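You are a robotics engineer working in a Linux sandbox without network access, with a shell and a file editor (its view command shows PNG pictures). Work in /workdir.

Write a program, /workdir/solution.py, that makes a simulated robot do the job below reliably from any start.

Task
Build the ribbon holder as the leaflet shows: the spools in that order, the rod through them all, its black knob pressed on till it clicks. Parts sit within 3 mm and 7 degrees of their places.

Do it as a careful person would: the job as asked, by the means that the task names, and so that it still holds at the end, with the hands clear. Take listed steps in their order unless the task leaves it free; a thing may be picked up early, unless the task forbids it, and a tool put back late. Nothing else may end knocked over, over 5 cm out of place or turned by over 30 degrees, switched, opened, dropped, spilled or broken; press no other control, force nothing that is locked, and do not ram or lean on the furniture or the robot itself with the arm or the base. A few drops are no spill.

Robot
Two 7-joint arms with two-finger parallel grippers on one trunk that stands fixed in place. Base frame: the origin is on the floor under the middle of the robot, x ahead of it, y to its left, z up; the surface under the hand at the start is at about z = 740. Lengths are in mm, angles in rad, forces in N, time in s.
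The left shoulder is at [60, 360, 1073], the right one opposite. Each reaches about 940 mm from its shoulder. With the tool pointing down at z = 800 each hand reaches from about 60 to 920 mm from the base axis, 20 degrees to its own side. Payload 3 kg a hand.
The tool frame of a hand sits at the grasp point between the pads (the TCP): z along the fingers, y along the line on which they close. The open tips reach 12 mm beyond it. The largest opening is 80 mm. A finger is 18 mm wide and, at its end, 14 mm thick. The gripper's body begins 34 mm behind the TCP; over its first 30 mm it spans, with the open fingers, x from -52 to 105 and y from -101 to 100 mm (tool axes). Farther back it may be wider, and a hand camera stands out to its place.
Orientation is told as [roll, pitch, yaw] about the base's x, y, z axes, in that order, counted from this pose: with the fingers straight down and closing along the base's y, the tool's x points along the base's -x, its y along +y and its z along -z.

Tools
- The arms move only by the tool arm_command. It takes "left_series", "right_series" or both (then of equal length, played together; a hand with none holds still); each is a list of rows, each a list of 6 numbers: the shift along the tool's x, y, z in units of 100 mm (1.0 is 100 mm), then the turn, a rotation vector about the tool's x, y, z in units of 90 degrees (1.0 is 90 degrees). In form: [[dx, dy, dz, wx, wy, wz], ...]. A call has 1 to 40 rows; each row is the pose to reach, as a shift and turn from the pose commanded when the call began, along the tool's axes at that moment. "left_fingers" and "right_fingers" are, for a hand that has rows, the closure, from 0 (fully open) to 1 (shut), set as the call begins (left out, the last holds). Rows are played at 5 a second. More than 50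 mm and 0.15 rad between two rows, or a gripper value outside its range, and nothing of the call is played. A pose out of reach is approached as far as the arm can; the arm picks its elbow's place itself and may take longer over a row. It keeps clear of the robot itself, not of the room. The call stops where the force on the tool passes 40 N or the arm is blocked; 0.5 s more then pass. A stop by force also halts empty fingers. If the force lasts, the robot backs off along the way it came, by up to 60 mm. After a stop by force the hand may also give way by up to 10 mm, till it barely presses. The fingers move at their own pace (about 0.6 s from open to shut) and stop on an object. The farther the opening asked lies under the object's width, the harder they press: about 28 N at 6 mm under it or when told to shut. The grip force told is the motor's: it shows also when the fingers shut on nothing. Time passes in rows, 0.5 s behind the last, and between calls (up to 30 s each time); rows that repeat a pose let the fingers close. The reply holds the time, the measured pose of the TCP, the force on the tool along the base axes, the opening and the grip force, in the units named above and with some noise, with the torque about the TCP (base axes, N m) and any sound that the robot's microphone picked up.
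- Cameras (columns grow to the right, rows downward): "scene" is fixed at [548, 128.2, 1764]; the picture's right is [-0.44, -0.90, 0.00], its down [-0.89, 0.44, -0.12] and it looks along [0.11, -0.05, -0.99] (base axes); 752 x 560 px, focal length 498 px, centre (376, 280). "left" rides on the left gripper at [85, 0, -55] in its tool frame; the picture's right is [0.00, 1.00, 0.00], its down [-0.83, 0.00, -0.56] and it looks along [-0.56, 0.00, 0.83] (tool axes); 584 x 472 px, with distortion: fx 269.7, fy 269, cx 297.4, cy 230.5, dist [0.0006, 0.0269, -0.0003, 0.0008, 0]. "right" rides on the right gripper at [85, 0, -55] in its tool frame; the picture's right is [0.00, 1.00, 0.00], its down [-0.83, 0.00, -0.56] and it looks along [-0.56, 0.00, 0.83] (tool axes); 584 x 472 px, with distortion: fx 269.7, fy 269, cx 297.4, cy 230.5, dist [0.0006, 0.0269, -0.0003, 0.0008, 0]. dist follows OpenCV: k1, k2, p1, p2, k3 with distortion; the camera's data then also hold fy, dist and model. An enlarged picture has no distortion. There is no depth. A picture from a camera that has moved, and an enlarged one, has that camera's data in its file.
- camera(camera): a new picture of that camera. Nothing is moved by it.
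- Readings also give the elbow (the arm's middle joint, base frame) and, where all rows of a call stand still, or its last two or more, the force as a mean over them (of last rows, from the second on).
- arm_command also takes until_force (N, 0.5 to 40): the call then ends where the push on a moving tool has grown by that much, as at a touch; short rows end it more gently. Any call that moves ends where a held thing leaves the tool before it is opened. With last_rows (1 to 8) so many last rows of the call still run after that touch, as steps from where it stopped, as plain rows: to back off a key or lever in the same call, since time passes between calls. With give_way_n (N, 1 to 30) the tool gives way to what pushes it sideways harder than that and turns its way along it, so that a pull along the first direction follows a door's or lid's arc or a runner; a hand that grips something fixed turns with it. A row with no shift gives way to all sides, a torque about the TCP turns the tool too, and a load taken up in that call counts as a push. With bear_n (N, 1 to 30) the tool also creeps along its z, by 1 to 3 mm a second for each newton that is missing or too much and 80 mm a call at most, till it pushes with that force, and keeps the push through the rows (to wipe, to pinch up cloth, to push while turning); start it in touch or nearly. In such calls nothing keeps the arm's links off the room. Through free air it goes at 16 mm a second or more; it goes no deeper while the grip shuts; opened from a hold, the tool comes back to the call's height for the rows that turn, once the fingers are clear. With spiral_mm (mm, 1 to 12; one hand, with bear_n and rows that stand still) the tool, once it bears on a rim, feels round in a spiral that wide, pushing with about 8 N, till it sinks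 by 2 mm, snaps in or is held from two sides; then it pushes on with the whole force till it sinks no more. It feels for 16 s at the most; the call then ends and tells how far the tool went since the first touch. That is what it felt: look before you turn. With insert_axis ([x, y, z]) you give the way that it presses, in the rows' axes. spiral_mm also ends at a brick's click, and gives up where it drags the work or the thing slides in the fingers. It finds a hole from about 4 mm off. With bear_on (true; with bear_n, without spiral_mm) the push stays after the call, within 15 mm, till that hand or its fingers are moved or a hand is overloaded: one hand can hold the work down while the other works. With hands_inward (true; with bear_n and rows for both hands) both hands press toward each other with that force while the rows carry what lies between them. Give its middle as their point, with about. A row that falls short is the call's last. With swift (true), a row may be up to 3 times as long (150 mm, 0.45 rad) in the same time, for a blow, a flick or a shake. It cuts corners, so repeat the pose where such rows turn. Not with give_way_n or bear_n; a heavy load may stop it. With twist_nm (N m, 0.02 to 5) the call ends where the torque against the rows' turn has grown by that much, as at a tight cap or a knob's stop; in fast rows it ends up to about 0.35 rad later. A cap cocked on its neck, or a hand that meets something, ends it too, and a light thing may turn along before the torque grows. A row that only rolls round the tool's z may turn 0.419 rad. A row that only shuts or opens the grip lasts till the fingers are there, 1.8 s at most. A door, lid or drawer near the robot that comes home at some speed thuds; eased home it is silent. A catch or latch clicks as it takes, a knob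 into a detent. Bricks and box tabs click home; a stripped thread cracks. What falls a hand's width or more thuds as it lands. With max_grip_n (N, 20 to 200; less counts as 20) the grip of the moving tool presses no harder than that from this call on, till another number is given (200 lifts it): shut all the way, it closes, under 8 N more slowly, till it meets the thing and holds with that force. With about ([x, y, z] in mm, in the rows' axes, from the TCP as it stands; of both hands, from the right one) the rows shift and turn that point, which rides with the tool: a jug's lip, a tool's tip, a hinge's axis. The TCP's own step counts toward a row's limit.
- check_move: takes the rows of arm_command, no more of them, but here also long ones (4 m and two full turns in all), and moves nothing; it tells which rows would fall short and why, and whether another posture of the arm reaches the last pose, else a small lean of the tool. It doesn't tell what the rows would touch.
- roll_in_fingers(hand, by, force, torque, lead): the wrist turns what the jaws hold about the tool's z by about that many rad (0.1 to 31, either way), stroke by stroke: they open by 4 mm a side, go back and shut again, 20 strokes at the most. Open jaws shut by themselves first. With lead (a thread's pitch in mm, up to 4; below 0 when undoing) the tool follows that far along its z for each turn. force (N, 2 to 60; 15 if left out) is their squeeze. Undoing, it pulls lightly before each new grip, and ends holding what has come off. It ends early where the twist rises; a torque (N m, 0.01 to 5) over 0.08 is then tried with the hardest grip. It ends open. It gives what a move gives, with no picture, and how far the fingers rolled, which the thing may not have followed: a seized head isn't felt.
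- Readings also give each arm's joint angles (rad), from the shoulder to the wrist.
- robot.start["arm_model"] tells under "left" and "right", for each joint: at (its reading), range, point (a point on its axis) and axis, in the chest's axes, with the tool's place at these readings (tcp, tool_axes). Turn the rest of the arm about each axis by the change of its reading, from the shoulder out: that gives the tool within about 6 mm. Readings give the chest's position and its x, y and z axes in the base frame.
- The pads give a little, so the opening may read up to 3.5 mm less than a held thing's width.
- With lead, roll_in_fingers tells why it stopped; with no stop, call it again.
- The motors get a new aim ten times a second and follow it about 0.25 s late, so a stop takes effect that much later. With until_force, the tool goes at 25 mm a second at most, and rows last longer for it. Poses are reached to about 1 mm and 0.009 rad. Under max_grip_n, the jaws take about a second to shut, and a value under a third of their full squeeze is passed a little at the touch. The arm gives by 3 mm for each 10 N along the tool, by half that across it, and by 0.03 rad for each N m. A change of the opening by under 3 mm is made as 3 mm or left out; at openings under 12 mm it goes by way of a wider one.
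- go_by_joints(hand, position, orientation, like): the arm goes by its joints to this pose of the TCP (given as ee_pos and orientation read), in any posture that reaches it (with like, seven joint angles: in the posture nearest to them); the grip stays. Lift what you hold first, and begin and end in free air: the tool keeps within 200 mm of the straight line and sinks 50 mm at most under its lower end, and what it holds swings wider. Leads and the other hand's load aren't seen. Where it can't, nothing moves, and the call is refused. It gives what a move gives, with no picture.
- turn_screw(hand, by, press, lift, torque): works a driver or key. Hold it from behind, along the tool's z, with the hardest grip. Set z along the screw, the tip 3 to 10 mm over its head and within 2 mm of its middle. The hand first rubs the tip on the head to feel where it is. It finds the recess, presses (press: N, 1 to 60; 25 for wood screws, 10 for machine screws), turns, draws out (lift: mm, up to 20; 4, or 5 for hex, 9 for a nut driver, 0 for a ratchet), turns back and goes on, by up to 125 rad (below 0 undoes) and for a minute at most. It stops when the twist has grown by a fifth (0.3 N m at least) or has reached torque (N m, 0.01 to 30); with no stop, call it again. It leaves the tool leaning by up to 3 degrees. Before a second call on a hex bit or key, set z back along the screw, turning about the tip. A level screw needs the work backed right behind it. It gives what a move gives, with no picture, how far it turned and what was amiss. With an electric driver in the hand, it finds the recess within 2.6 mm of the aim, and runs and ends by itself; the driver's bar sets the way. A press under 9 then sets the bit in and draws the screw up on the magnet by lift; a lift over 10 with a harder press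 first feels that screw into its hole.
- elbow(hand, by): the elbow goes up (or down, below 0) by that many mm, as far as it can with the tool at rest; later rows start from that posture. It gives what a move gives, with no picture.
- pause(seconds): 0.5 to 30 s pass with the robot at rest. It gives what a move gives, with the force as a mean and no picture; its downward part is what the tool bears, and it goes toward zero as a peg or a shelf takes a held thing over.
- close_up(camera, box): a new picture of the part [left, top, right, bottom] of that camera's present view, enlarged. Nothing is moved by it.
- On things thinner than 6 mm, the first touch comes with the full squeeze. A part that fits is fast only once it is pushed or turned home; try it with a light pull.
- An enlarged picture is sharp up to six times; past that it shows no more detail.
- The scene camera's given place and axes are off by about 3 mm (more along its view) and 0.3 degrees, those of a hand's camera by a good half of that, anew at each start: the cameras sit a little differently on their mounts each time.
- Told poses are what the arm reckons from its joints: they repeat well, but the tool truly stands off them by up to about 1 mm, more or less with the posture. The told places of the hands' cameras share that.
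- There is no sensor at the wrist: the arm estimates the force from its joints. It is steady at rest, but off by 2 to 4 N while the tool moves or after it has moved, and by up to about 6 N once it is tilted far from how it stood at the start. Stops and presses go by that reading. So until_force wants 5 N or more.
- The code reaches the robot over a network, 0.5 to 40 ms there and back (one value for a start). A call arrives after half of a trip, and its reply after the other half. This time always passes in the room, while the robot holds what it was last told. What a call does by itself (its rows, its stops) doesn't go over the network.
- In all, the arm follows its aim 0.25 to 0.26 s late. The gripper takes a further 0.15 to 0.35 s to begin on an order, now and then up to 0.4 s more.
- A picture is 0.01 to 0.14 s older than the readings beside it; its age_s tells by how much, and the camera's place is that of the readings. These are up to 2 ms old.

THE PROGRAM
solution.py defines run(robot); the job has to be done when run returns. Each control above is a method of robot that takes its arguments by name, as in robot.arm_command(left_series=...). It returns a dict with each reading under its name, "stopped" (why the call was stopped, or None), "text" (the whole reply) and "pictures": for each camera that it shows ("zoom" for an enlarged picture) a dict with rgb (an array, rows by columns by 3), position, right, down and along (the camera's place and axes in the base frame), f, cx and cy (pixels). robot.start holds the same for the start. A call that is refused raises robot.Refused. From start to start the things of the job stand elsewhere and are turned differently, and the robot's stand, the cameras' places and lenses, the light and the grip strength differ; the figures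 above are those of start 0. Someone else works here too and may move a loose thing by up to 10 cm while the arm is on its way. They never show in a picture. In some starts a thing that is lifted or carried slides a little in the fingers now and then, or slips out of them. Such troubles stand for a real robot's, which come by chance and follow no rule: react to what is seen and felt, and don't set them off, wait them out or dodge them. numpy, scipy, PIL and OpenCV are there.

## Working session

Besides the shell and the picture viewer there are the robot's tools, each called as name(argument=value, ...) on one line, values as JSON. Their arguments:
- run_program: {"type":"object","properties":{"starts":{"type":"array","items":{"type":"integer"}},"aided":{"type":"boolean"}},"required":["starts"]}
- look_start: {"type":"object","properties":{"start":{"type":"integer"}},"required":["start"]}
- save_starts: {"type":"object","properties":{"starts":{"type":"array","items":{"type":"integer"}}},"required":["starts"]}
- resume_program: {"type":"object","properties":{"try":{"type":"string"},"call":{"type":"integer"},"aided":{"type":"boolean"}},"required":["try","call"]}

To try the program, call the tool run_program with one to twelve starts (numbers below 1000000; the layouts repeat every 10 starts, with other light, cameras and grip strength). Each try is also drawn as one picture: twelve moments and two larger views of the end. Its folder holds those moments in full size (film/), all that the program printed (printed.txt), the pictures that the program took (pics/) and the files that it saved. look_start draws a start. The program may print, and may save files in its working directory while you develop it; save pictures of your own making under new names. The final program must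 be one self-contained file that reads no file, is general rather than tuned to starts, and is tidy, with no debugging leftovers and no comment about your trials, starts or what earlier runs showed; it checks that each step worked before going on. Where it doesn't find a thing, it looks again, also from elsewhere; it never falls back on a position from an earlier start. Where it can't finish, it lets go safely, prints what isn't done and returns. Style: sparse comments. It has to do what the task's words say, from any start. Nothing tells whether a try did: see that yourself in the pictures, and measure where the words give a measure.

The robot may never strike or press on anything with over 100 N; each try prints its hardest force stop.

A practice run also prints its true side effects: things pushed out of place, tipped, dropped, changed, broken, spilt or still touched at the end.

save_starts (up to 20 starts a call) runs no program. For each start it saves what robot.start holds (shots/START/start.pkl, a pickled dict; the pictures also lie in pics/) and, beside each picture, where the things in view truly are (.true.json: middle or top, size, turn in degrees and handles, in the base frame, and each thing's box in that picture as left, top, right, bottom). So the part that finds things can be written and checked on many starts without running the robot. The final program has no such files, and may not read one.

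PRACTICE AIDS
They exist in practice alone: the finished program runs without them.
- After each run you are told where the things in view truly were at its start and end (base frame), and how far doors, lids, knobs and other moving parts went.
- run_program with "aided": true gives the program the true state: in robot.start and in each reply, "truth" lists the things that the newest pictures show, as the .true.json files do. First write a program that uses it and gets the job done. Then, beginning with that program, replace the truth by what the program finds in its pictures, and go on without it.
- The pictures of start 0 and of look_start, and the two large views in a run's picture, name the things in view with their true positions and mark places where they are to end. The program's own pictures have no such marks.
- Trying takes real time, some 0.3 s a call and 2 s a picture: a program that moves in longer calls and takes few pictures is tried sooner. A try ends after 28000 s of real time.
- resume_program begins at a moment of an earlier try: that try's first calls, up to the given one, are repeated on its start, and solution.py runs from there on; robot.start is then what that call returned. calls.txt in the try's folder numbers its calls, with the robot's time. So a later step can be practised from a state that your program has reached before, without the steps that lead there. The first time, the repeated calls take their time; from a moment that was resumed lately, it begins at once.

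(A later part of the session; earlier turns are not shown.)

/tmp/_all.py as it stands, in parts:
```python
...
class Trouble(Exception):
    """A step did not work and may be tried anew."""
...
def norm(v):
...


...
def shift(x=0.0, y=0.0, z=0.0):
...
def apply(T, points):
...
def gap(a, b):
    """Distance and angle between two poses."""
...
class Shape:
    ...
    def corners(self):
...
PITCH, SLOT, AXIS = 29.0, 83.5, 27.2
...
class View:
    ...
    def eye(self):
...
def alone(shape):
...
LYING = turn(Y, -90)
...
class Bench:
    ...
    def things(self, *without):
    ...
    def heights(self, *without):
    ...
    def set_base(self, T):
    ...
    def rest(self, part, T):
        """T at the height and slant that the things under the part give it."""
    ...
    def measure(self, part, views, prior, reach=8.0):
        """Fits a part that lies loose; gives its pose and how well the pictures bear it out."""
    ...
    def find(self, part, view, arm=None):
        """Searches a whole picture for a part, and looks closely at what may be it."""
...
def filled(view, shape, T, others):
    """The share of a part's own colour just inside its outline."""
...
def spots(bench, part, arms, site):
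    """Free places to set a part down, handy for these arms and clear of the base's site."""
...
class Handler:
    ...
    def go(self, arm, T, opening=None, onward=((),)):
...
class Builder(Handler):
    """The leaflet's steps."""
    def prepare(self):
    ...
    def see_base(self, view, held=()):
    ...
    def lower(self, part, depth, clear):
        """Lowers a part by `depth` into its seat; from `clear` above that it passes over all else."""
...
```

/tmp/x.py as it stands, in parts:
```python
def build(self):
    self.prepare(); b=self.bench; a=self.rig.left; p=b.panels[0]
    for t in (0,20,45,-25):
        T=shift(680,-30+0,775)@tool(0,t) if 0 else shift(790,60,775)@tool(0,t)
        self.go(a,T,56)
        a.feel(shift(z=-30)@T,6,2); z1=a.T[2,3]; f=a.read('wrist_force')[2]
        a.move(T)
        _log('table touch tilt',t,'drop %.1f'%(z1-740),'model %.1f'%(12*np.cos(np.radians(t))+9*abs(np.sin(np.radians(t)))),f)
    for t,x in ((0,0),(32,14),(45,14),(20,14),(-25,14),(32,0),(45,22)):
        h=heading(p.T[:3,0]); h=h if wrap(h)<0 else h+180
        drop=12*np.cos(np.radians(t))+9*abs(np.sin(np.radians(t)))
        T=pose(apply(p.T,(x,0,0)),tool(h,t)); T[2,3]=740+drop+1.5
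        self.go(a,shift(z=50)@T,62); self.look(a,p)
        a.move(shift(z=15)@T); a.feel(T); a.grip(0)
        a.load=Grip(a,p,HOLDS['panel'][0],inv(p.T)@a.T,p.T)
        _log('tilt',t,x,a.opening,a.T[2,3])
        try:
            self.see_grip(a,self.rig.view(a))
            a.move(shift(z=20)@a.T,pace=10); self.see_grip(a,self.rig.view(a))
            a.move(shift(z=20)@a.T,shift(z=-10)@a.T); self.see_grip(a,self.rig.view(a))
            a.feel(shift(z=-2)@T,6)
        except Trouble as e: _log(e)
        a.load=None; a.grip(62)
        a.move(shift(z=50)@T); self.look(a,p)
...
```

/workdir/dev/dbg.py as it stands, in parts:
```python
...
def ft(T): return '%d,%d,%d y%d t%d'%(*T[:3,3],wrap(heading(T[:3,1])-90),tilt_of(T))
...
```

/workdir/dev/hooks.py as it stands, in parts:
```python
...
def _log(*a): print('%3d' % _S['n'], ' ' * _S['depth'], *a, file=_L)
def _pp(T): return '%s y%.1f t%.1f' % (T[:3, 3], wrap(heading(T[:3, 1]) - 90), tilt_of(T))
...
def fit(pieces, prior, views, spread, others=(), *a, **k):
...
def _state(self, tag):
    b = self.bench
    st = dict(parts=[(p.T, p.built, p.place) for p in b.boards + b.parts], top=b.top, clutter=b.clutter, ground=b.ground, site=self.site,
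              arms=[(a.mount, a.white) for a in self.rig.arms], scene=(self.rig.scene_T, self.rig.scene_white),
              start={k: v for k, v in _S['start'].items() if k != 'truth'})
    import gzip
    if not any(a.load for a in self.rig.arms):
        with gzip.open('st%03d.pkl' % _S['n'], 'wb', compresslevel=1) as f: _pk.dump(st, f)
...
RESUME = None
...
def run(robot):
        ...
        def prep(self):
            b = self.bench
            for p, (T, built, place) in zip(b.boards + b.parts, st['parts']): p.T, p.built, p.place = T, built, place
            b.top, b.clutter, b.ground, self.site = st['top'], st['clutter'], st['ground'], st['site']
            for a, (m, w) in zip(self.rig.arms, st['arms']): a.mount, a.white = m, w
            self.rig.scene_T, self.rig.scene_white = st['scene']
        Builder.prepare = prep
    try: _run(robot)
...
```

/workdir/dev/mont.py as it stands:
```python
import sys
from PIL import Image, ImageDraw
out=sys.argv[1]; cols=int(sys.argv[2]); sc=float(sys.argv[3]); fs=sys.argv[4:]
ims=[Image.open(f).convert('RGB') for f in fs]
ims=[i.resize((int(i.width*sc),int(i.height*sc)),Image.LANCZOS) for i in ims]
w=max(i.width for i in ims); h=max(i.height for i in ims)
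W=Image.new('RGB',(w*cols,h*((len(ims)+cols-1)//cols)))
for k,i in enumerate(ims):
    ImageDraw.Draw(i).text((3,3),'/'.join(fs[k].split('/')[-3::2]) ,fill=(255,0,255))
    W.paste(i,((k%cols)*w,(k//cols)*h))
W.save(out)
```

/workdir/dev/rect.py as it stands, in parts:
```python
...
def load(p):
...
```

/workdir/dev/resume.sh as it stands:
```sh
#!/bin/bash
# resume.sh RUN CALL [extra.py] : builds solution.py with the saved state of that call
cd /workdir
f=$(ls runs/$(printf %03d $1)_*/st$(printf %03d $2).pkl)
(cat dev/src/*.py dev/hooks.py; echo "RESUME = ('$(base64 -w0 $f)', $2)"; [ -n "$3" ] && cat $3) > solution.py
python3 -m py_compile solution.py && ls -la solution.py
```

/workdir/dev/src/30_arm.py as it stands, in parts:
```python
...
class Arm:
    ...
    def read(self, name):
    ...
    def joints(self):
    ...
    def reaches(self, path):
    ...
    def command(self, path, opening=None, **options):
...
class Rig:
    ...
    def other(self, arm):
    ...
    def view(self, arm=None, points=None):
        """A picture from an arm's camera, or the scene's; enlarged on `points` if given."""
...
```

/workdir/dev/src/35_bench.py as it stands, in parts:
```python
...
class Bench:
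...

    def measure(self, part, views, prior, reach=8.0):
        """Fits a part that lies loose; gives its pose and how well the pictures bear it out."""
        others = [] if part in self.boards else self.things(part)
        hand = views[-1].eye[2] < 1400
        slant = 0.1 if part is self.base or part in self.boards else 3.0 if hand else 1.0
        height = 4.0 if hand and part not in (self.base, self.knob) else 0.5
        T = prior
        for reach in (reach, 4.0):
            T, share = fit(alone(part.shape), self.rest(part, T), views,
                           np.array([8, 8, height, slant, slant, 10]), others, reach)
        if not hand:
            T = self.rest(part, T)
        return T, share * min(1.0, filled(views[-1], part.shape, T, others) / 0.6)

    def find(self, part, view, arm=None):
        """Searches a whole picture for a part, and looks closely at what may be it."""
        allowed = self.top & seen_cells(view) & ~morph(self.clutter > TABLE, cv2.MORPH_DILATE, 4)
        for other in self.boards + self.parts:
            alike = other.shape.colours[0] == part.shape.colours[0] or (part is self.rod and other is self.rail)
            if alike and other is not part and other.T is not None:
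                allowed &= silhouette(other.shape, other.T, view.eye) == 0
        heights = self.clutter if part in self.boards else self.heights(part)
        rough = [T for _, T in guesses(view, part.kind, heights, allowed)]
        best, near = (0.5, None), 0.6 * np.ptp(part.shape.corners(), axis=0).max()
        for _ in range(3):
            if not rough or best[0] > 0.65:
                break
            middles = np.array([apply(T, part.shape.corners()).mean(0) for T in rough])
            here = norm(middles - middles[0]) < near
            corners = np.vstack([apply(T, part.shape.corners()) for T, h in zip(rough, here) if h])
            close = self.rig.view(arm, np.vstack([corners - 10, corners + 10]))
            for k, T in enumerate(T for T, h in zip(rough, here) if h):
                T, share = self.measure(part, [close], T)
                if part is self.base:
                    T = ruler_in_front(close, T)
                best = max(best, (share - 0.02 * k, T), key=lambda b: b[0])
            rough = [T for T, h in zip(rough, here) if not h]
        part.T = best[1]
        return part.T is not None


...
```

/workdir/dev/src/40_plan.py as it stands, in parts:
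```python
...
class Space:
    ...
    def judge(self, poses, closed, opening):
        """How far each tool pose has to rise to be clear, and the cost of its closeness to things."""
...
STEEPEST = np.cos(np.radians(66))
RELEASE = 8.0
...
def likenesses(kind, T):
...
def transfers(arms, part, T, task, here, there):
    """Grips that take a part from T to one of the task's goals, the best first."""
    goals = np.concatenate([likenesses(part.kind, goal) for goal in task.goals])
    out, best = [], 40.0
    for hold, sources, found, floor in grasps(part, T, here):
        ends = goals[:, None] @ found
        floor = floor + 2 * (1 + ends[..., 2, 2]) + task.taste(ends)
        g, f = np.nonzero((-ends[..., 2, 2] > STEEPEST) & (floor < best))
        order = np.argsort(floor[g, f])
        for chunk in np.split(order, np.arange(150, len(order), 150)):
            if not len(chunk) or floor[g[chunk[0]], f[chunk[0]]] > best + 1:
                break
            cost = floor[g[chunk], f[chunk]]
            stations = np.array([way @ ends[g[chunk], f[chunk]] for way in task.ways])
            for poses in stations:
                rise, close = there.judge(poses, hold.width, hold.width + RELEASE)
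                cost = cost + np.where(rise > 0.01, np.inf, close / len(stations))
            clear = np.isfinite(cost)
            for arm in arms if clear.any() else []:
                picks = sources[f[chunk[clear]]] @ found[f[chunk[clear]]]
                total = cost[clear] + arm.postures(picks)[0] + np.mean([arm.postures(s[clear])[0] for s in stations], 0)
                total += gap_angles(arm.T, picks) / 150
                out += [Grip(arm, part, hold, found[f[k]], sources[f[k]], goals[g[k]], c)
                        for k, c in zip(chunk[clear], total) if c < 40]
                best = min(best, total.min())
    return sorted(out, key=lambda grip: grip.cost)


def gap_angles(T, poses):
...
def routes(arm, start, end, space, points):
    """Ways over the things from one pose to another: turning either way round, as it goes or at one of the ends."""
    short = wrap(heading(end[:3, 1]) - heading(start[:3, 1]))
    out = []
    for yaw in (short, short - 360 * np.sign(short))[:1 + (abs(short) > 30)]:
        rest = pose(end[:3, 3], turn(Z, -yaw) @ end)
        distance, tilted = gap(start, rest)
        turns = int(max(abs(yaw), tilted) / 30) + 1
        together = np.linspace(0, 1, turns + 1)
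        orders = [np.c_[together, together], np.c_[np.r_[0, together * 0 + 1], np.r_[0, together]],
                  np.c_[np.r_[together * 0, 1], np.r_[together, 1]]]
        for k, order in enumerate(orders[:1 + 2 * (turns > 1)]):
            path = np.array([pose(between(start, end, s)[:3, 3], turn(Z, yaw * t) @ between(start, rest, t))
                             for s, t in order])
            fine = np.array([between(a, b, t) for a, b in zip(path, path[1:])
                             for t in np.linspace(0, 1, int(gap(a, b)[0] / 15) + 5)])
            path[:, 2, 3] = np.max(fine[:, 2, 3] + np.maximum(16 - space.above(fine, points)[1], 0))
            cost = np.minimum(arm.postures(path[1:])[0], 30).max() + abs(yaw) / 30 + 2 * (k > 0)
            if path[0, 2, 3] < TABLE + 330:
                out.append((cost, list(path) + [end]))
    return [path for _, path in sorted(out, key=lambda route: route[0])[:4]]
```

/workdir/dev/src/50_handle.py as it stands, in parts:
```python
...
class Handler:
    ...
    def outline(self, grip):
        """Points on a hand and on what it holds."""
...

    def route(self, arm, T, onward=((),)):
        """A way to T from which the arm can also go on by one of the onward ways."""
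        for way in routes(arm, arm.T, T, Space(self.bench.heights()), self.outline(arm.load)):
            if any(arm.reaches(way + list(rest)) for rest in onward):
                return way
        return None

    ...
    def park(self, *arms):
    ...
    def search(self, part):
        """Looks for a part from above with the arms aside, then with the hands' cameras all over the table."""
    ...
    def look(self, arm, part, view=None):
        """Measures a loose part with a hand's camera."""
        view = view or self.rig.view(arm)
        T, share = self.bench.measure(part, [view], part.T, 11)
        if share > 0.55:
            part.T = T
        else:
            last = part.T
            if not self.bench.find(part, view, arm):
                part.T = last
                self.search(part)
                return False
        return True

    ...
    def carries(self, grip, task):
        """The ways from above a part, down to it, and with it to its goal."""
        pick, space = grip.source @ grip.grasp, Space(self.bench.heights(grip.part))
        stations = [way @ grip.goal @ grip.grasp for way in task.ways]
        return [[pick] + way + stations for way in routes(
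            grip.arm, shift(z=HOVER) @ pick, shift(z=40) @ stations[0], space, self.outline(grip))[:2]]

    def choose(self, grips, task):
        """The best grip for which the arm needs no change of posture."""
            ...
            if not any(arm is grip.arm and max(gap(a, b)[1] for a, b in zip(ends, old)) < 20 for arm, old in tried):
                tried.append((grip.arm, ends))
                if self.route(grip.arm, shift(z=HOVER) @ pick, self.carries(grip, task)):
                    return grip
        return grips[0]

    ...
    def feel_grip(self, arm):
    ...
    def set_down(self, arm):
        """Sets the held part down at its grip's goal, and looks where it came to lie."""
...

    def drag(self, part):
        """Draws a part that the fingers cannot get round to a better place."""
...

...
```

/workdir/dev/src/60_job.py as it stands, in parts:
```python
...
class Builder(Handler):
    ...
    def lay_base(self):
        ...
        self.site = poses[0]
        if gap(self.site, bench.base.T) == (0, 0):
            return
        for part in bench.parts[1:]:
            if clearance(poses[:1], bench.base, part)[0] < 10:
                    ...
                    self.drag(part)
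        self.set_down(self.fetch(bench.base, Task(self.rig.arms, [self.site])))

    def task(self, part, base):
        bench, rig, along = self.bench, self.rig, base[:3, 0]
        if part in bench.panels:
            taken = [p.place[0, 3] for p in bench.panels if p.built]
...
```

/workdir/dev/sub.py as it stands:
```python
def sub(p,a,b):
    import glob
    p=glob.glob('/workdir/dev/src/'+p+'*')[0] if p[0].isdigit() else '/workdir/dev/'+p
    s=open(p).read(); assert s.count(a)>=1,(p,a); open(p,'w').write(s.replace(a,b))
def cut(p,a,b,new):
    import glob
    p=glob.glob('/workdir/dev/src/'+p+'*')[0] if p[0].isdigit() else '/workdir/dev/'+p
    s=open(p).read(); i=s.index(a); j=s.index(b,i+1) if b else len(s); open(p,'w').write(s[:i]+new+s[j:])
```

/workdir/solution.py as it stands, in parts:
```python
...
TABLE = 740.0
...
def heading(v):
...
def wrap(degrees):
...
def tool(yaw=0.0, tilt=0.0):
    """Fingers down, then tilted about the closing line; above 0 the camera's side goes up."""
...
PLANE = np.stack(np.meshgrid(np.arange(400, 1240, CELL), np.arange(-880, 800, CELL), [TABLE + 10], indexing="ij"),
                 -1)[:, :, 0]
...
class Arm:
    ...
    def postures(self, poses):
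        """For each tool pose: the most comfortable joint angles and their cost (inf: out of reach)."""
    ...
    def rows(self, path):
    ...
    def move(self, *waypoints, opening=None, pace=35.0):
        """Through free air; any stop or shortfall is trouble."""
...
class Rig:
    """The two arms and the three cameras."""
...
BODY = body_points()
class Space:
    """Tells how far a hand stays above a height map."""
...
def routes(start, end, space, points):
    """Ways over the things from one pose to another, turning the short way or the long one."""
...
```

```bash
cd /workdir/runs/012_start0; grep -v -e STOP.*force -e feel log.txt | cut -c1-130 | head -70
```

```text
 43  table touch tilt 0 drop 12.2 model 12.0 -1.6
 44  noreach left 3 hort: row 2, 3 (row 2: the arm is stretched; short by 1.0 mm and 0.279 rad; no clear pos
 45  /tools/robot_link.py", line 53, in _answer
Refused: it found no way there; nothing moved

During handling of the above exception, another exception occurred:

Traceback (most recent call last):
  File "solution.py", line 1689, in run
    try: _run(robot)
         ~~~~^^^^^^^
  File "solution.py", line 1591, in run
    Builder(rig, Bench(rig)).build()
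    ~~~~~~~~~~~~~~~~~~~~~~~~~~~~~~^^
  File "solution.py", line 1698, in build
    self.go(a,T,56)
    ~~~~~~~^^^^^^^^
  File "solution.py", line 1218, in go
    arm.swing(high, joints[0] if np.isfinite(cost[0]) else arm.joints)
    ~~~~~~~~~^^^^^^^^^^^^^^^^^^^^^^^^^^^^^^^^^^^^^^^^^^^^^^^^^^^^^^^^^
  File "solution.py", line 719, in swing
    raise Trouble(f"the {self.side} arm cannot change its posture: {why}")
<run_path>.Trouble: the left arm cannot change its posture: it found no way there; nothing moved

 45  END wall 40
```

```bash
cd /workdir; sed -i 's/T=shift(680,-30+0,775)@tool(0,t) if 0 else shift(790,60,775)@tool(0,t)/T=shift(600,430,775)@tool(-90,t)/' /tmp/x.py; dev/resume.sh 11 38 /tmp/x.py
```

```text
-rw-r--r-- 1 agent agent 2569454 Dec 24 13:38 solution.py
```

resume_program(try="011_start0", call=38)

```text
start 0: the program ran to its end; ended at 158 s after 121 calls; force stops 0; side effects: none; picture: runs/013_start0/film.png
truly, at the start (base frame, mm): ribbon holder base middle [733.0, 63.0, 751.0], turned 51.0 degrees; satin ribbon spool middle [795.0, 248.0, 771.0], turned 38.0 degrees; satin ribbon spool middle [705.0, 331.0, 771.0], turned 38.0 degrees; satin ribbon spool middle [795.0, 358.0, 771.0], turned 38.0 degrees; satin ribbon spool middle [705.0, 275.0, 771.0], turned 38.0 degrees; satin ribbon spool middle [795.0, 303.0, 771.0], turned 38.0 degrees; end panel middle [600.0, 256.0, 746.0], turned 88.0 degrees; end panel middle [727.0, -127.0, 754.0], turned 3.0 degrees; spool rod middle [751.0, -270.0, 764.0], turned -90.0 degrees; top rail middle [723.0, -200.0, 754.0], turned 0.0 degrees; rod knob middle [897.0, 101.0, 750.0], turned -15.0 degrees; holder parts board middle [750.0, -195.0, 752.0], turned -90.0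 degrees; reel board middle [750.0, 303.0, 747.0], turned -90.0 degrees; yellow t-shirt middle [772.0, -473.0, 762.0], its own corners (two of the hem, then the upper outer ends) [[721.0, -480.0, 745.0], [740.0, -471.0, 742.0], [810.0, -530.0, 741.0], [688.0, -395.0, 741.0]], the middle of its top edge [820.0, -429.0, 742.0], 22% lying open
truly, at the end (base frame, mm): ribbon holder base middle [631.0, 49.0, 751.0], turned -90.0 degrees; satin ribbon spool middle [795.0, 248.0, 771.0], turned 179.0 degrees; satin ribbon spool middle [705.0, 331.0, 771.0], turned 1.0 degrees; satin ribbon spool middle [795.0, 358.0, 771.0], turned 1.0 degrees; satin ribbon spool middle [705.0, 275.0, 771.0], turned 180.0 degrees; satin ribbon spool middle [795.0, 303.0, 771.0], turned 175.0 degrees; end panel middle [605.0, 257.0, 746.0], turned 87.0 degrees; end panel middle [727.0, -127.0, 754.0], turned 3.0 degrees; spool rod middle [751.0, -270.0, 764.0], turned -90.0 degrees; top rail middle [723.0, -200.0, 754.0], turned 0.0 degrees; rod knob middle [897.0, 101.0, 750.0], turned -15.0 degrees; reel board middle [750.0, 303.0, 747.0], turned -90.0 degrees
```

```bash
cd /workdir/runs/013_start0; grep -v -e STOP.*force -e feel log.txt | cut -c1-130 | head -60
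```

```text
 42  table touch tilt 0 drop 12.1 model 12.0 -1.2
 46  table touch tilt 20 drop 14.5 model 14.4 0.5
 50  table touch tilt 45 drop 14.9 model 14.8 -1.8
 54  table touch tilt -25 drop 14.8 model 14.7 -0.6
 57  look panel 0.91 [600.  254.7 745.4] moved [ 0.   0.1 -0.6] [ 2.1  0.2 -0. ]
 60  tilt 0 0 47.2 757.7
 61  grip 0.83 [598.9 255.1 745. ] moved [-1.1  0.4 -0.3] [-1.4  0.   0.2]
 63  grip 0.83 [597.8 255.7 764.5] moved [-0.  -0.1 -0. ] [-0.1 -0.   0.1]
 65  grip 0.81 [598.4 254.7 754.8] moved [0.  0.1 0. ] [ 0.1  0.  -0. ]
 69  look panel 0.91 [603.2 254.9 745.1] moved [-0.   0.1 -0.9] [ 2.2 -0.1  0. ]
 72  look panel 0.88 [603.4 255.6 745.7] moved [-0.   0.  -0.3] [4.2 0.3 0. ]
 75  tilt 32 14 47.2 756.6
 76  grip 0.85 [603.1 256.3 746.4] moved [-0.3  0.6  0.7] [-2.5  0.1  0.2]
 78  grip 0.81 [603.  255.1 765.6] moved [-0.1 -0.6 -1. ] [-1.3  0.1  0.1]
 80  grip 0.88 [603.2 255.5 756.3] moved [-0.   0.2  0.4] [ 0.4 -0.  -0. ]
 84  look panel 0.91 [603.  254.6 745.7] moved [ 0.   0.  -0.3] [4.2 0.1 0. ]
 87  look panel 0.85 [602.7 255.4 745.9] moved [ 0.   0.6 -0.1] [ 0.7  0.3 -0.1]
 90  tilt 45 14 47.5 756.5
 91  grip 0.91 [602.8 254.6 745.2] moved [ 0.1 -0.7 -0.7] [-1.6  0.1  0.1]
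 93  grip 0.85 [602.4 255.3 765.2] moved [ 0.  -0.1 -0.3] [-0.1 -0.   0.1]
 95  grip 0.83 [602.5 254.9 754.9] moved [-0. -0. -0.] [-0.1 -0.   0. ]
 99  look panel 0.88 [603.3 255.1 746.2] moved [-0.   0.   0.2] [ 1.2  0.4 -0. ]
102  look panel 0.92 [603.  255.  745.5] moved [-0.   0.  -0.5] [3.  0.2 0. ]
105  tilt 20 14 47.2 757.9
106  grip 0.87 [603.8 254.9 745.4] moved [ 0.8 -0.  -0.1] [-2.7  0.1 -0.2]
108  grip 0.90 [603.7 254.8 765.5] moved [-0.  -0.1 -0.1] [-0.   0.  -0.1]
110  grip 0.89 [604.3 254.2 755.8] moved [0. 0. 0.] [-0. -0. -0.]
114  look panel 0.90 [603.1 255.3 745.7] moved [-0.   0.  -0.3] [ 3.6 -0.1  0. ]
117  look panel 0.88 [602.9 254.7 745.1] moved [ 0.  -0.  -0.9] [0.6 0.2 0. ]
120  tilt -25 14 46.8 765.0
121  grip 0.87 [603.7 254.3 745.1] moved [ 0.8 -0.4 -0. ] [-0.5 -0.1 -0.2]
123  grip 0.92 [603.1 254.8 763.5] moved [0.2 0.2 0. ] [ 0.2  0.1 -0.2]
125  grip 0.90 [603.4 253.7 754.7] moved [-0.  -0.1  0. ] [-0.1 -0.1 -0.1]
129  look panel 0.88 [603.9 255.3 744.9] moved [-0.   0.1 -1.1] [ 0.5  0.2 -0. ]
132  look panel 0.85 [603.7 256.7 745.8] moved [-0.   0.  -0.2] [3.5 0.4 0. ]
135  tilt 32 0 47.5 756.1
136  grip 0.87 [604.8 255.8 745.3] moved [ 1.1 -0.9 -0.5] [-3.2  0.2  0. ]
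138  grip 0.88 [604.8 255.7 765.7] moved [ 0.   0.  -0.2] [ 0.2 -0.  -0. ]
140  grip 0.86 [604.5 256.1 756.1] moved [0.  0.  0.1] [-0.2  0.  -0. ]
144  look panel 0.81 [604.2 255.3 746. ] moved [ 0.   0.1 -0. ] [4.4 0.3 0. ]
147  look panel 0.81 [604.1 255.5 746. ] moved [ 0.  0. -0.] [0.5 0.9 0. ]
150  tilt 45 22 47.5 756.6
151  grip 0.89 [605.1 255.  746.5] moved [ 1.  -0.5  0.5] [ 0.2  0.  -0.3]
153  grip 0.91 [604.5 255.4 765.8] moved [ 0.2 -0.  -0.5] [ 0.3 -0.  -0. ]
155  grip 0.88 [604.8 254.9 756.2] moved [-0.   0.   0.3] [ 0.1 -0.   0. ]
159  look panel 0.81 [604.6 255.6 745.7] moved [-0.  -0.  -0.3] [ 0.1  0.6 -0. ]
159  END wall 156
```

```bash
cd /workdir; cat > /tmp/x.py <<'E'
def build(self):
    self.prepare(); a=self.rig.left
    _log(_pp(a.T),a.opening,a.read('finger_force'))
    self.rig.view(a)
    for k in range(4):
        r=a.command([shift(z=4)@a.T]); _log(_pp(a.T),a.opening,a.read('finger_force'))
        self.rig.view(a)
    r=a.command([shift(z=10)@a.T,shift(z=20)@a.T,shift(z=40)@a.T]); _log(_pp(a.T),a.opening,a.read('finger_force'))
    self.rig.view(a)
Builder.build=build
E
dev/resume.sh 11 38 /tmp/x.py; sed -n 95,99p runs/011_start0/calls.txt
```

```text
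-rw-r--r-- 1 agent agent 2568608 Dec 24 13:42 solution.py
95 84.8 s camera
96 86.0 s arm_command
97 88.4 s arm_command
98 90.0 s arm_command
99 91.2 s arm_command
```

resume_program(try="011_start0", call=98)

```text
start 0: the program ran to its end; ended at 94 s after 11 calls; force stops 0; side effects: ribbon end0 is still touched; picture: runs/014_start0/film.png
truly, at the start (base frame, mm): ribbon holder base middle [733.0, 63.0, 751.0], turned 51.0 degrees; satin ribbon spool middle [795.0, 248.0, 771.0], turned 38.0 degrees; satin ribbon spool middle [705.0, 331.0, 771.0], turned 38.0 degrees; satin ribbon spool middle [795.0, 358.0, 771.0], turned 38.0 degrees; satin ribbon spool middle [705.0, 275.0, 771.0], turned 38.0 degrees; satin ribbon spool middle [795.0, 303.0, 771.0], turned 38.0 degrees; end panel middle [600.0, 256.0, 746.0], turned 88.0 degrees; end panel middle [727.0, -127.0, 754.0], turned 3.0 degrees; spool rod middle [751.0, -270.0, 764.0], turned -90.0 degrees; top rail middle [723.0, -200.0, 754.0], turned 0.0 degrees; rod knob middle [897.0, 101.0, 750.0], turned -15.0 degrees; holder parts board middle [750.0, -195.0, 752.0], turned -90.0 degrees; reel board middle [750.0, 303.0, 747.0], turned -90.0 degrees; yellow t-shirt middle [772.0, -473.0, 762.0], its own corners (two of the hem, then the upper outer ends) [[721.0, -480.0, 745.0], [740.0, -471.0, 742.0], [810.0, -530.0, 741.0], [688.0, -395.0, 741.0]], the middle of its top edge [820.0, -429.0, 742.0], 22% lying open
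truly, at the end (base frame, mm): ribbon holder base middle [631.0, 49.0, 751.0], turned -90.0 degrees; satin ribbon spool middle [795.0, 248.0, 771.0], turned 38.0 degrees; satin ribbon spool middle [705.0, 331.0, 771.0], turned 38.0 degrees; satin ribbon spool middle [795.0, 358.0, 771.0], turned 38.0 degrees; satin ribbon spool middle [705.0, 275.0, 771.0], turned 38.0 degrees; satin ribbon spool middle [795.0, 303.0, 771.0], turned 38.0 degrees; end panel middle [762.0, 126.0, 802.0], turned -120.0 degrees; end panel middle [727.0, -127.0, 754.0], turned 3.0 degrees; spool rod middle [751.0, -270.0, 764.0], turned -90.0 degrees; top rail middle [723.0, -200.0, 754.0], turned 0.0 degrees; rod knob middle [897.0, 101.0, 750.0], turned -15.0 degrees; reel board middle [750.0, 303.0, 747.0], turned -90.0 degrees; holder parts board middle [750.0, -195.0, 752.0], turned -90.0 degrees; leaflet middle [1078.0, 31.0, 873.0], turned -93.0 degrees
```

```bash
cd /workdir/runs/014_start0; cat log.txt | cut -c1-150 | head; python3 ../../dev/mont.py /tmp/a.png 3 0.7 $(ls pics/*left.png | tail -6)
```

```text
 38  [754.3 113.8 756.4] y-119.9 t30.1 47.2 27.8
 40  [754.1 113.9 760.3] y-119.9 t30.1 47.2 28.0
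 42  [754.1 113.3 764.6] y-119.9 t30.1 47.2 28.4
 44  [754.2 113.8 768.4] y-119.9 t30.1 47.2 27.9
 46  [754.1 113.8 772.2] y-119.9 t30.1 47.2 27.9
 48  [754.2 113.9 812.4] y-119.9 t30.1 47.2 27.9
 49  END wall 103
```

View /tmp/a.png

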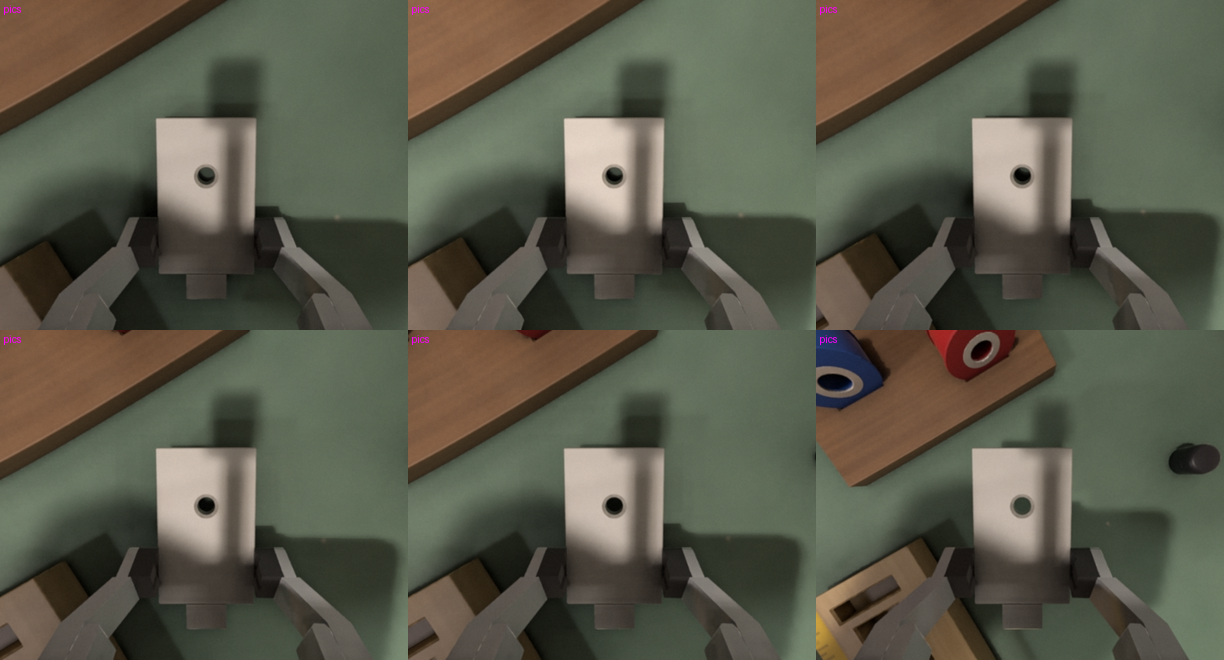

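```bash
cd /workdir
cat > /tmp/x.py <<'E'
def run(robot):
    import pickle
    rig=Rig(robot); rng=np.random.default_rng(0); out=[]
    for a in rig.arms: a.move(a.home,pace=45)
    sp=Space(np.full(PLANE.shape[:2],TABLE,np.float32))
    a=rig.left
    while len(out)<500:
        T=shift(rng.uniform(590,900),rng.uniform(-200,400),rng.uniform(756,810))@tool(rng.uniform(-180,180),rng.uniform(-55,65))
        c,q=a.postures(T[None])
        if not c[0]<40: continue
        res=[]
        for r in routes(a,a.T,T,sp,BODY)[:4]:
            t=robot.check_move(left_series=a.rows(r))['text']; yaw=np.sum([wrap(heading(y[:3,1])-heading(x[:3,1])) for x,y in zip(r,r[1:])])
            res.append((yaw,len(r),t))
            if 'every' in t: break
        out.append((T,c[0],q[0],res))
    pickle.dump(out,open('ik.pkl','wb'))
E
cat dev/src/*.py /tmp/x.py > solution.py
```

```text
(no output)
```

run_program(starts=[0])

```text
start 0: the program ran to its end; ended at 53 s after 542 calls; force stops 0; side effects: none; picture: runs/015_start0/film.png
truly, at the start (base frame, mm): ribbon holder base middle [733.0, 63.0, 751.0], turned 51.0 degrees; satin ribbon spool middle [795.0, 248.0, 771.0], turned 38.0 degrees; satin ribbon spool middle [705.0, 331.0, 771.0], turned 38.0 degrees; satin ribbon spool middle [795.0, 358.0, 771.0], turned 38.0 degrees; satin ribbon spool middle [705.0, 275.0, 771.0], turned 38.0 degrees; satin ribbon spool middle [795.0, 303.0, 771.0], turned 38.0 degrees; end panel middle [600.0, 256.0, 746.0], turned 88.0 degrees; end panel middle [727.0, -127.0, 754.0], turned 3.0 degrees; spool rod middle [751.0, -270.0, 764.0], turned -90.0 degrees; top rail middle [723.0, -200.0, 754.0], turned 0.0 degrees; rod knob middle [897.0, 101.0, 750.0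], turned -15.0 degrees; holder parts board middle [750.0, -195.0, 752.0], turned -90.0 degrees; reel board middle [750.0, 303.0, 747.0], turned -90.0 degrees; yellow t-shirt middle [772.0, -473.0, 762.0], its own corners (two of the hem, then the upper outer ends) [[721.0, -480.0, 745.0], [740.0, -471.0, 742.0], [810.0, -530.0, 741.0], [688.0, -395.0, 741.0]], the middle of its top edge [820.0, -429.0, 742.0], 22% lying open
truly, at the end (base frame, mm): ribbon holder base middle [733.0, 63.0, 751.0], turned 51.0 degrees; satin ribbon spool middle [795.0, 248.0, 771.0], turned 38.0 degrees; satin ribbon spool middle [705.0, 331.0, 771.0], turned 38.0 degrees; satin ribbon spool middle [795.0, 358.0, 771.0], turned 38.0 degrees; satin ribbon spool middle [705.0, 275.0, 771.0], turned 38.0 degrees; satin ribbon spool middle [795.0, 303.0, 771.0], turned 38.0 degrees; end panel middle [600.0, 256.0, 746.0], turned 88.0 degrees; end panel middle [727.0, -127.0, 754.0], turned 3.0 degrees; spool rod middle [751.0, -270.0, 764.0], turned -90.0 degrees; top rail middle [723.0, -200.0, 754.0], turned 0.0 degrees; rod knob middle [897.0, 101.0, 750.0], turned -15.0 degrees
```

```bash
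cd /workdir; cat > /tmp/t.py <<'E'
exec(open('/workdir/dev/dbg.py').read())
out=pickle.load(open('/workdir/runs/015_start0/ik.pkl','rb'))
ok=np.array(['every' in o[3][-1][2] for o in out]); c=np.array([o[1] for o in out]); n=np.array([len(o[3]) for o in out])
for lo,hi in ((0,.3),(.3,1),(1,2),(2,4),(4,8),(8,40)):
    k=(c>=lo)&(c<hi); print(lo,hi,k.sum(),'ok',ok[k].sum(),'first',(ok&(n==1))[k].sum())
for o in sorted([o for o,k in zip(out,ok) if not k and o[1]<3],key=lambda o:o[1])[:22]:
    print(ft(o[0]),'%.1f'%o[1],o[2],[(int(r[0]),r[2][r[2].index('(')+1:][:28]) for r in o[3][:1]],o[3][0][1],[int(r[0]) for r in o[3][1:]])
E
python3 /tmp/t.py
```

```text
0 0.3 270 ok 270 first 262
0.3 1 96 ok 96 first 91
1 2 74 ok 74 first 62
2 4 51 ok 50 first 48
4 8 9 ok 9 first 8
8 40 0 ok 0 first 0
633,-85,795 y179 t-23 2.2 [-0.53  1.25 -0.17  0.74 -0.07  1.49  2.56] [(179, 'row 6: joint 7 at its end (1')] 8 [-180, 179, 179]
```

```bash
cd /workdir; python3 - <<'E'
exec(open('dev/sub.py').read())
sub('40','''            cost = np.minimum(arm.postures(path[1:])[0], 30).max() + abs(yaw) / 30 + 2 * (k > 0)
''','''            costs, joints = arm.postures(path)
            wrist = arm.joints[6] if gap(arm.T, start)[0] < 1 else joints[0, 6]
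            wound = abs(joints[-1, 6] - wrist + np.radians(yaw)) > np.pi
            cost = np.minimum(costs[1:], 30).max() + abs(yaw) / 60 + 2 * (k > 0) + 12 * wound
''')
sub('40','''                total = cost[clear] + arm.postures(picks)[0] + np.mean([arm.postures(s[clear])[0] for s in stations], 0)
                total += gap_angles(arm.T, picks) / 150
''','''                (first, q), *later = (arm.postures(poses) for poses in [picks, *stations[:, clear]])
                total = cost[clear] + first + np.mean([c for c, _ in later], 0) + gap_angles(arm.T, picks) / 150
                total += np.abs(q[:, 6] - later[0][1][:, 6]) ** 2 / 12
''')
sub('50','self.outline(grip))[:2]]','self.outline(grip))[:3]]')
cut('50','    def route(','    def go(','''    def route(self, arm, T, onward=()):
        """A way to T from which the arm can also go on by one of the onward ways."""
        for way in routes(arm, arm.T, T, Space(self.bench.heights()), self.outline(arm.load)):
            if onward and arm.reaches(way + onward[0]):
                return way
            if arm.reaches(way) and (not onward or any(arm.reaches(way + rest) for rest in onward[1:])):
                return way
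        return None

''')
sub('50','onward=((),)):\n        way = self.route(arm, T, onward)','onward=()):\n        way = self.route(arm, T, onward) or self.route(arm, T)')
sub('50','''                tried.append((grip.arm, ends))
''','''                tried.append((grip.arm, ends))
                self.park(self.rig.other(grip.arm))
''')
cut('35','    def measure(','    def find(','''    def measure(self, part, view, prior, reach=8.0):
        """Fits a part that lies loose; gives its pose and how well the picture bears that out."""
        others = [] if part in self.boards else self.things(part)
        near = view.eye[2] < 1400

        def borne_out(T, share):
            return T, share * min(1.0, filled(view, part.shape, T, others) / 0.6)

        T = prior
        for span in (reach, 4.0):
            T = self.rest(part, T)
            slant = 3.0 if near and np.abs(T[2, :3]).max() < 0.9995 else 0.2
            T, share = fit(alone(part.shape), T, [view], np.array([8, 8, 1.0, slant, slant, 10]), others, span)
        best = borne_out(T if near else self.rest(part, T), share)
        if best[1] < 0.8 and part not in self.boards:
            for start in (T, prior):
                T, share = borne_out(*fit(alone(part.shape), start, [view],
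                                          np.array([8, 8, 12 if near else 2, 15, 15, 15]), others, reach))
                best = max(best, (T, share - 0.1), key=lambda b: b[1])
        return best

''')
sub('35','self.measure(part, [close], T)','self.measure(part, close, T)')
sub('50','self.bench.measure(part, [view], part.T, 11)','self.bench.measure(part, view, part.T, 11)')
cut('60','    def build(self):','def run(','''    def audit(self):
        """With the arms aside: finds the holder, checks what is mounted and finds what lies loose."""
        bench = self.bench
        self.park(*self.rig.arms)
        view = self.rig.view(None, apply(bench.base.T, 1.25 * bench.base.shape.corners() + 30 * Z))
        try:
            self.see_base(view)
        except Trouble:
            self.search(bench.base)
            bench.set_base(bench.base.T)
            view = self.rig.view(None, apply(bench.base.T, 1.25 * bench.base.shape.corners() + 30 * Z))
        whole = self.rig.view()
        for part in bench.parts[1:]:
            if part.built:
                continue
            if part.T is not None:
                T, share = bench.measure(part, whole, part.T, 5.5)
                if share > 0.6:
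                    continue
            self.search(part)

    def recover(self):
        """Frees both hands and takes stock anew."""
        for arm in self.rig.arms:
            if arm.load:
                arm.grip(0)
                try:
                    self.feel_grip(arm)
                    arm.move(shift(z=40) @ arm.T, pace=15)
                    self.put_away(arm)
                except Trouble as why:
                    print(why)
            if gap(arm.T, arm.home)[0] > 20:
                arm.move(shift(z=max(0, TABLE + 130 - arm.T[2, 3])) @ arm.T, pace=15)
        self.audit()

    def steps(self):
        bench = self.bench
        return ([(bench.base, self.lay_base)]
                + [(panel, lambda p=panel: self.lower(p, 14, 40)) for panel in bench.panels]
                + [(spool, lambda p=spool: self.lower(p, 9, 62)) for spool in bench.spools]
                + [(bench.rod, self.thread_rod), (bench.knob, self.press_knob),
                   (bench.rail, lambda: self.lower(bench.rail, 12, 35))])

    def build(self):
        bench = self.bench
        self.prepare()
        for k, spool in enumerate(bench.spools):
            spool.place = shift((k - 2) * PITCH, 0, AXIS) @ LYING
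        troubles = 0
        while troubles < 4:
            todo = [step for part, step in self.steps() if not part.built]
            if not todo:
                break
            try:
                todo[0]()
            except Trouble as why:
                print(why)
                troubles += 1
                self.recover()
        self.park(*self.rig.arms)


''')
sub('60','''        if gap(self.site, bench.base.T) == (0, 0):
            return
        for part''','''        if gap(self.site, bench.base.T)[0] < 1e-3:
            bench.base.built = True
            return
        for part''')
sub('60','''[self.site])))
''','''[self.site])))
        if gap(self.site, bench.base.T)[0] > 8:
            raise Trouble("the base did not come to lie at its place")
        bench.base.built = True
''')
sub('50','''    def drag(self''','''    def put_away(self, arm):
        """Sets the held part down at the nearest free place that suits the grip."""
        grip, space = arm.load, Space(self.bench.heights())
        places = [grip.source] + [T for _, T in spots(self.bench, grip.part, [arm], self.site)]
        goals = np.concatenate([likenesses(grip.part.kind, T) for T in places])
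        tools = goals @ grip.grasp
        cost = (arm.postures(tools)[0] + 3 * space.judge(tools, grip.hold.width, grip.hold.width + RELEASE)[0]
                + 40 * (-tools[:, 2, 2] < STEEPEST) + gap_angles(arm.T, tools) / 90
                + norm(tools[:, :3, 3] - arm.T[:3, 3]) / 200)
        grip.goal = goals[cost.argmin()]
        self.set_down(arm)

    def drag(self''')
sub('hooks.py',"st = dict(parts=","st = dict(parts=")
sub('hooks.py',"            self.rig.scene_T, self.rig.scene_white = st['scene']","            self.rig.scene_T, self.rig.scene_white = st['scene']\n            b.base.built = b.base.built or RESUME[1] > 30 and self.site is not None and gap(self.site, b.base.T)[0] < 8")
E
dev/resume.sh 11 38
```

```text
-rw-r--r-- 1 agent agent 2571904 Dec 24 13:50 solution.py
```

resume_program(try="011_start0", call=38)

```text
start 0: the program ran to its end; ended at 358 s after 286 calls; force stops 0; side effects: none; picture: runs/016_start0/film.png
truly, at the start (base frame, mm): ribbon holder base middle [733.0, 63.0, 751.0], turned 51.0 degrees; satin ribbon spool middle [795.0, 248.0, 771.0], turned 38.0 degrees; satin ribbon spool middle [705.0, 331.0, 771.0], turned 38.0 degrees; satin ribbon spool middle [795.0, 358.0, 771.0], turned 38.0 degrees; satin ribbon spool middle [705.0, 275.0, 771.0], turned 38.0 degrees; satin ribbon spool middle [795.0, 303.0, 771.0], turned 38.0 degrees; end panel middle [600.0, 256.0, 746.0], turned 88.0 degrees; end panel middle [727.0, -127.0, 754.0], turned 3.0 degrees; spool rod middle [751.0, -270.0, 764.0], turned -90.0 degrees; top rail middle [723.0, -200.0, 754.0], turned 0.0 degrees; rod knob middle [897.0, 101.0, 750.0], turned -15.0 degrees; holder parts board middle [750.0, -195.0, 752.0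], turned -90.0 degrees; reel board middle [750.0, 303.0, 747.0], turned -90.0 degrees; yellow t-shirt middle [772.0, -473.0, 762.0], its own corners (two of the hem, then the upper outer ends) [[721.0, -480.0, 745.0], [740.0, -471.0, 742.0], [810.0, -530.0, 741.0], [688.0, -395.0, 741.0]], the middle of its top edge [820.0, -429.0, 742.0], 22% lying open
truly, at the end (base frame, mm): ribbon holder base middle [631.0, 49.0, 751.0], turned -90.0 degrees; satin ribbon spool middle [795.0, 248.0, 771.0], turned 38.0 degrees; satin ribbon spool middle [705.0, 331.0, 771.0], turned 38.0 degrees; satin ribbon spool middle [795.0, 358.0, 771.0], turned 38.0 degrees; satin ribbon spool middle [705.0, 275.0, 771.0], turned 38.0 degrees; satin ribbon spool middle [795.0, 303.0, 771.0], turned 38.0 degrees; end panel middle [599.0, -417.0, 746.0], turned 90.0 degrees; end panel middle [727.0, -127.0, 754.0], turned 3.0 degrees; spool rod middle [751.0, -270.0, 764.0], turned -90.0 degrees; top rail middle [723.0, -200.0, 754.0], turned 0.0 degrees; rod knob middle [897.0, 101.0, 750.0], turned -15.0 degrees
the first panel does not go into its seat
the first panel does not go into its seat
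the first panel does not go into its seat
the first panel does not go into its seat
```

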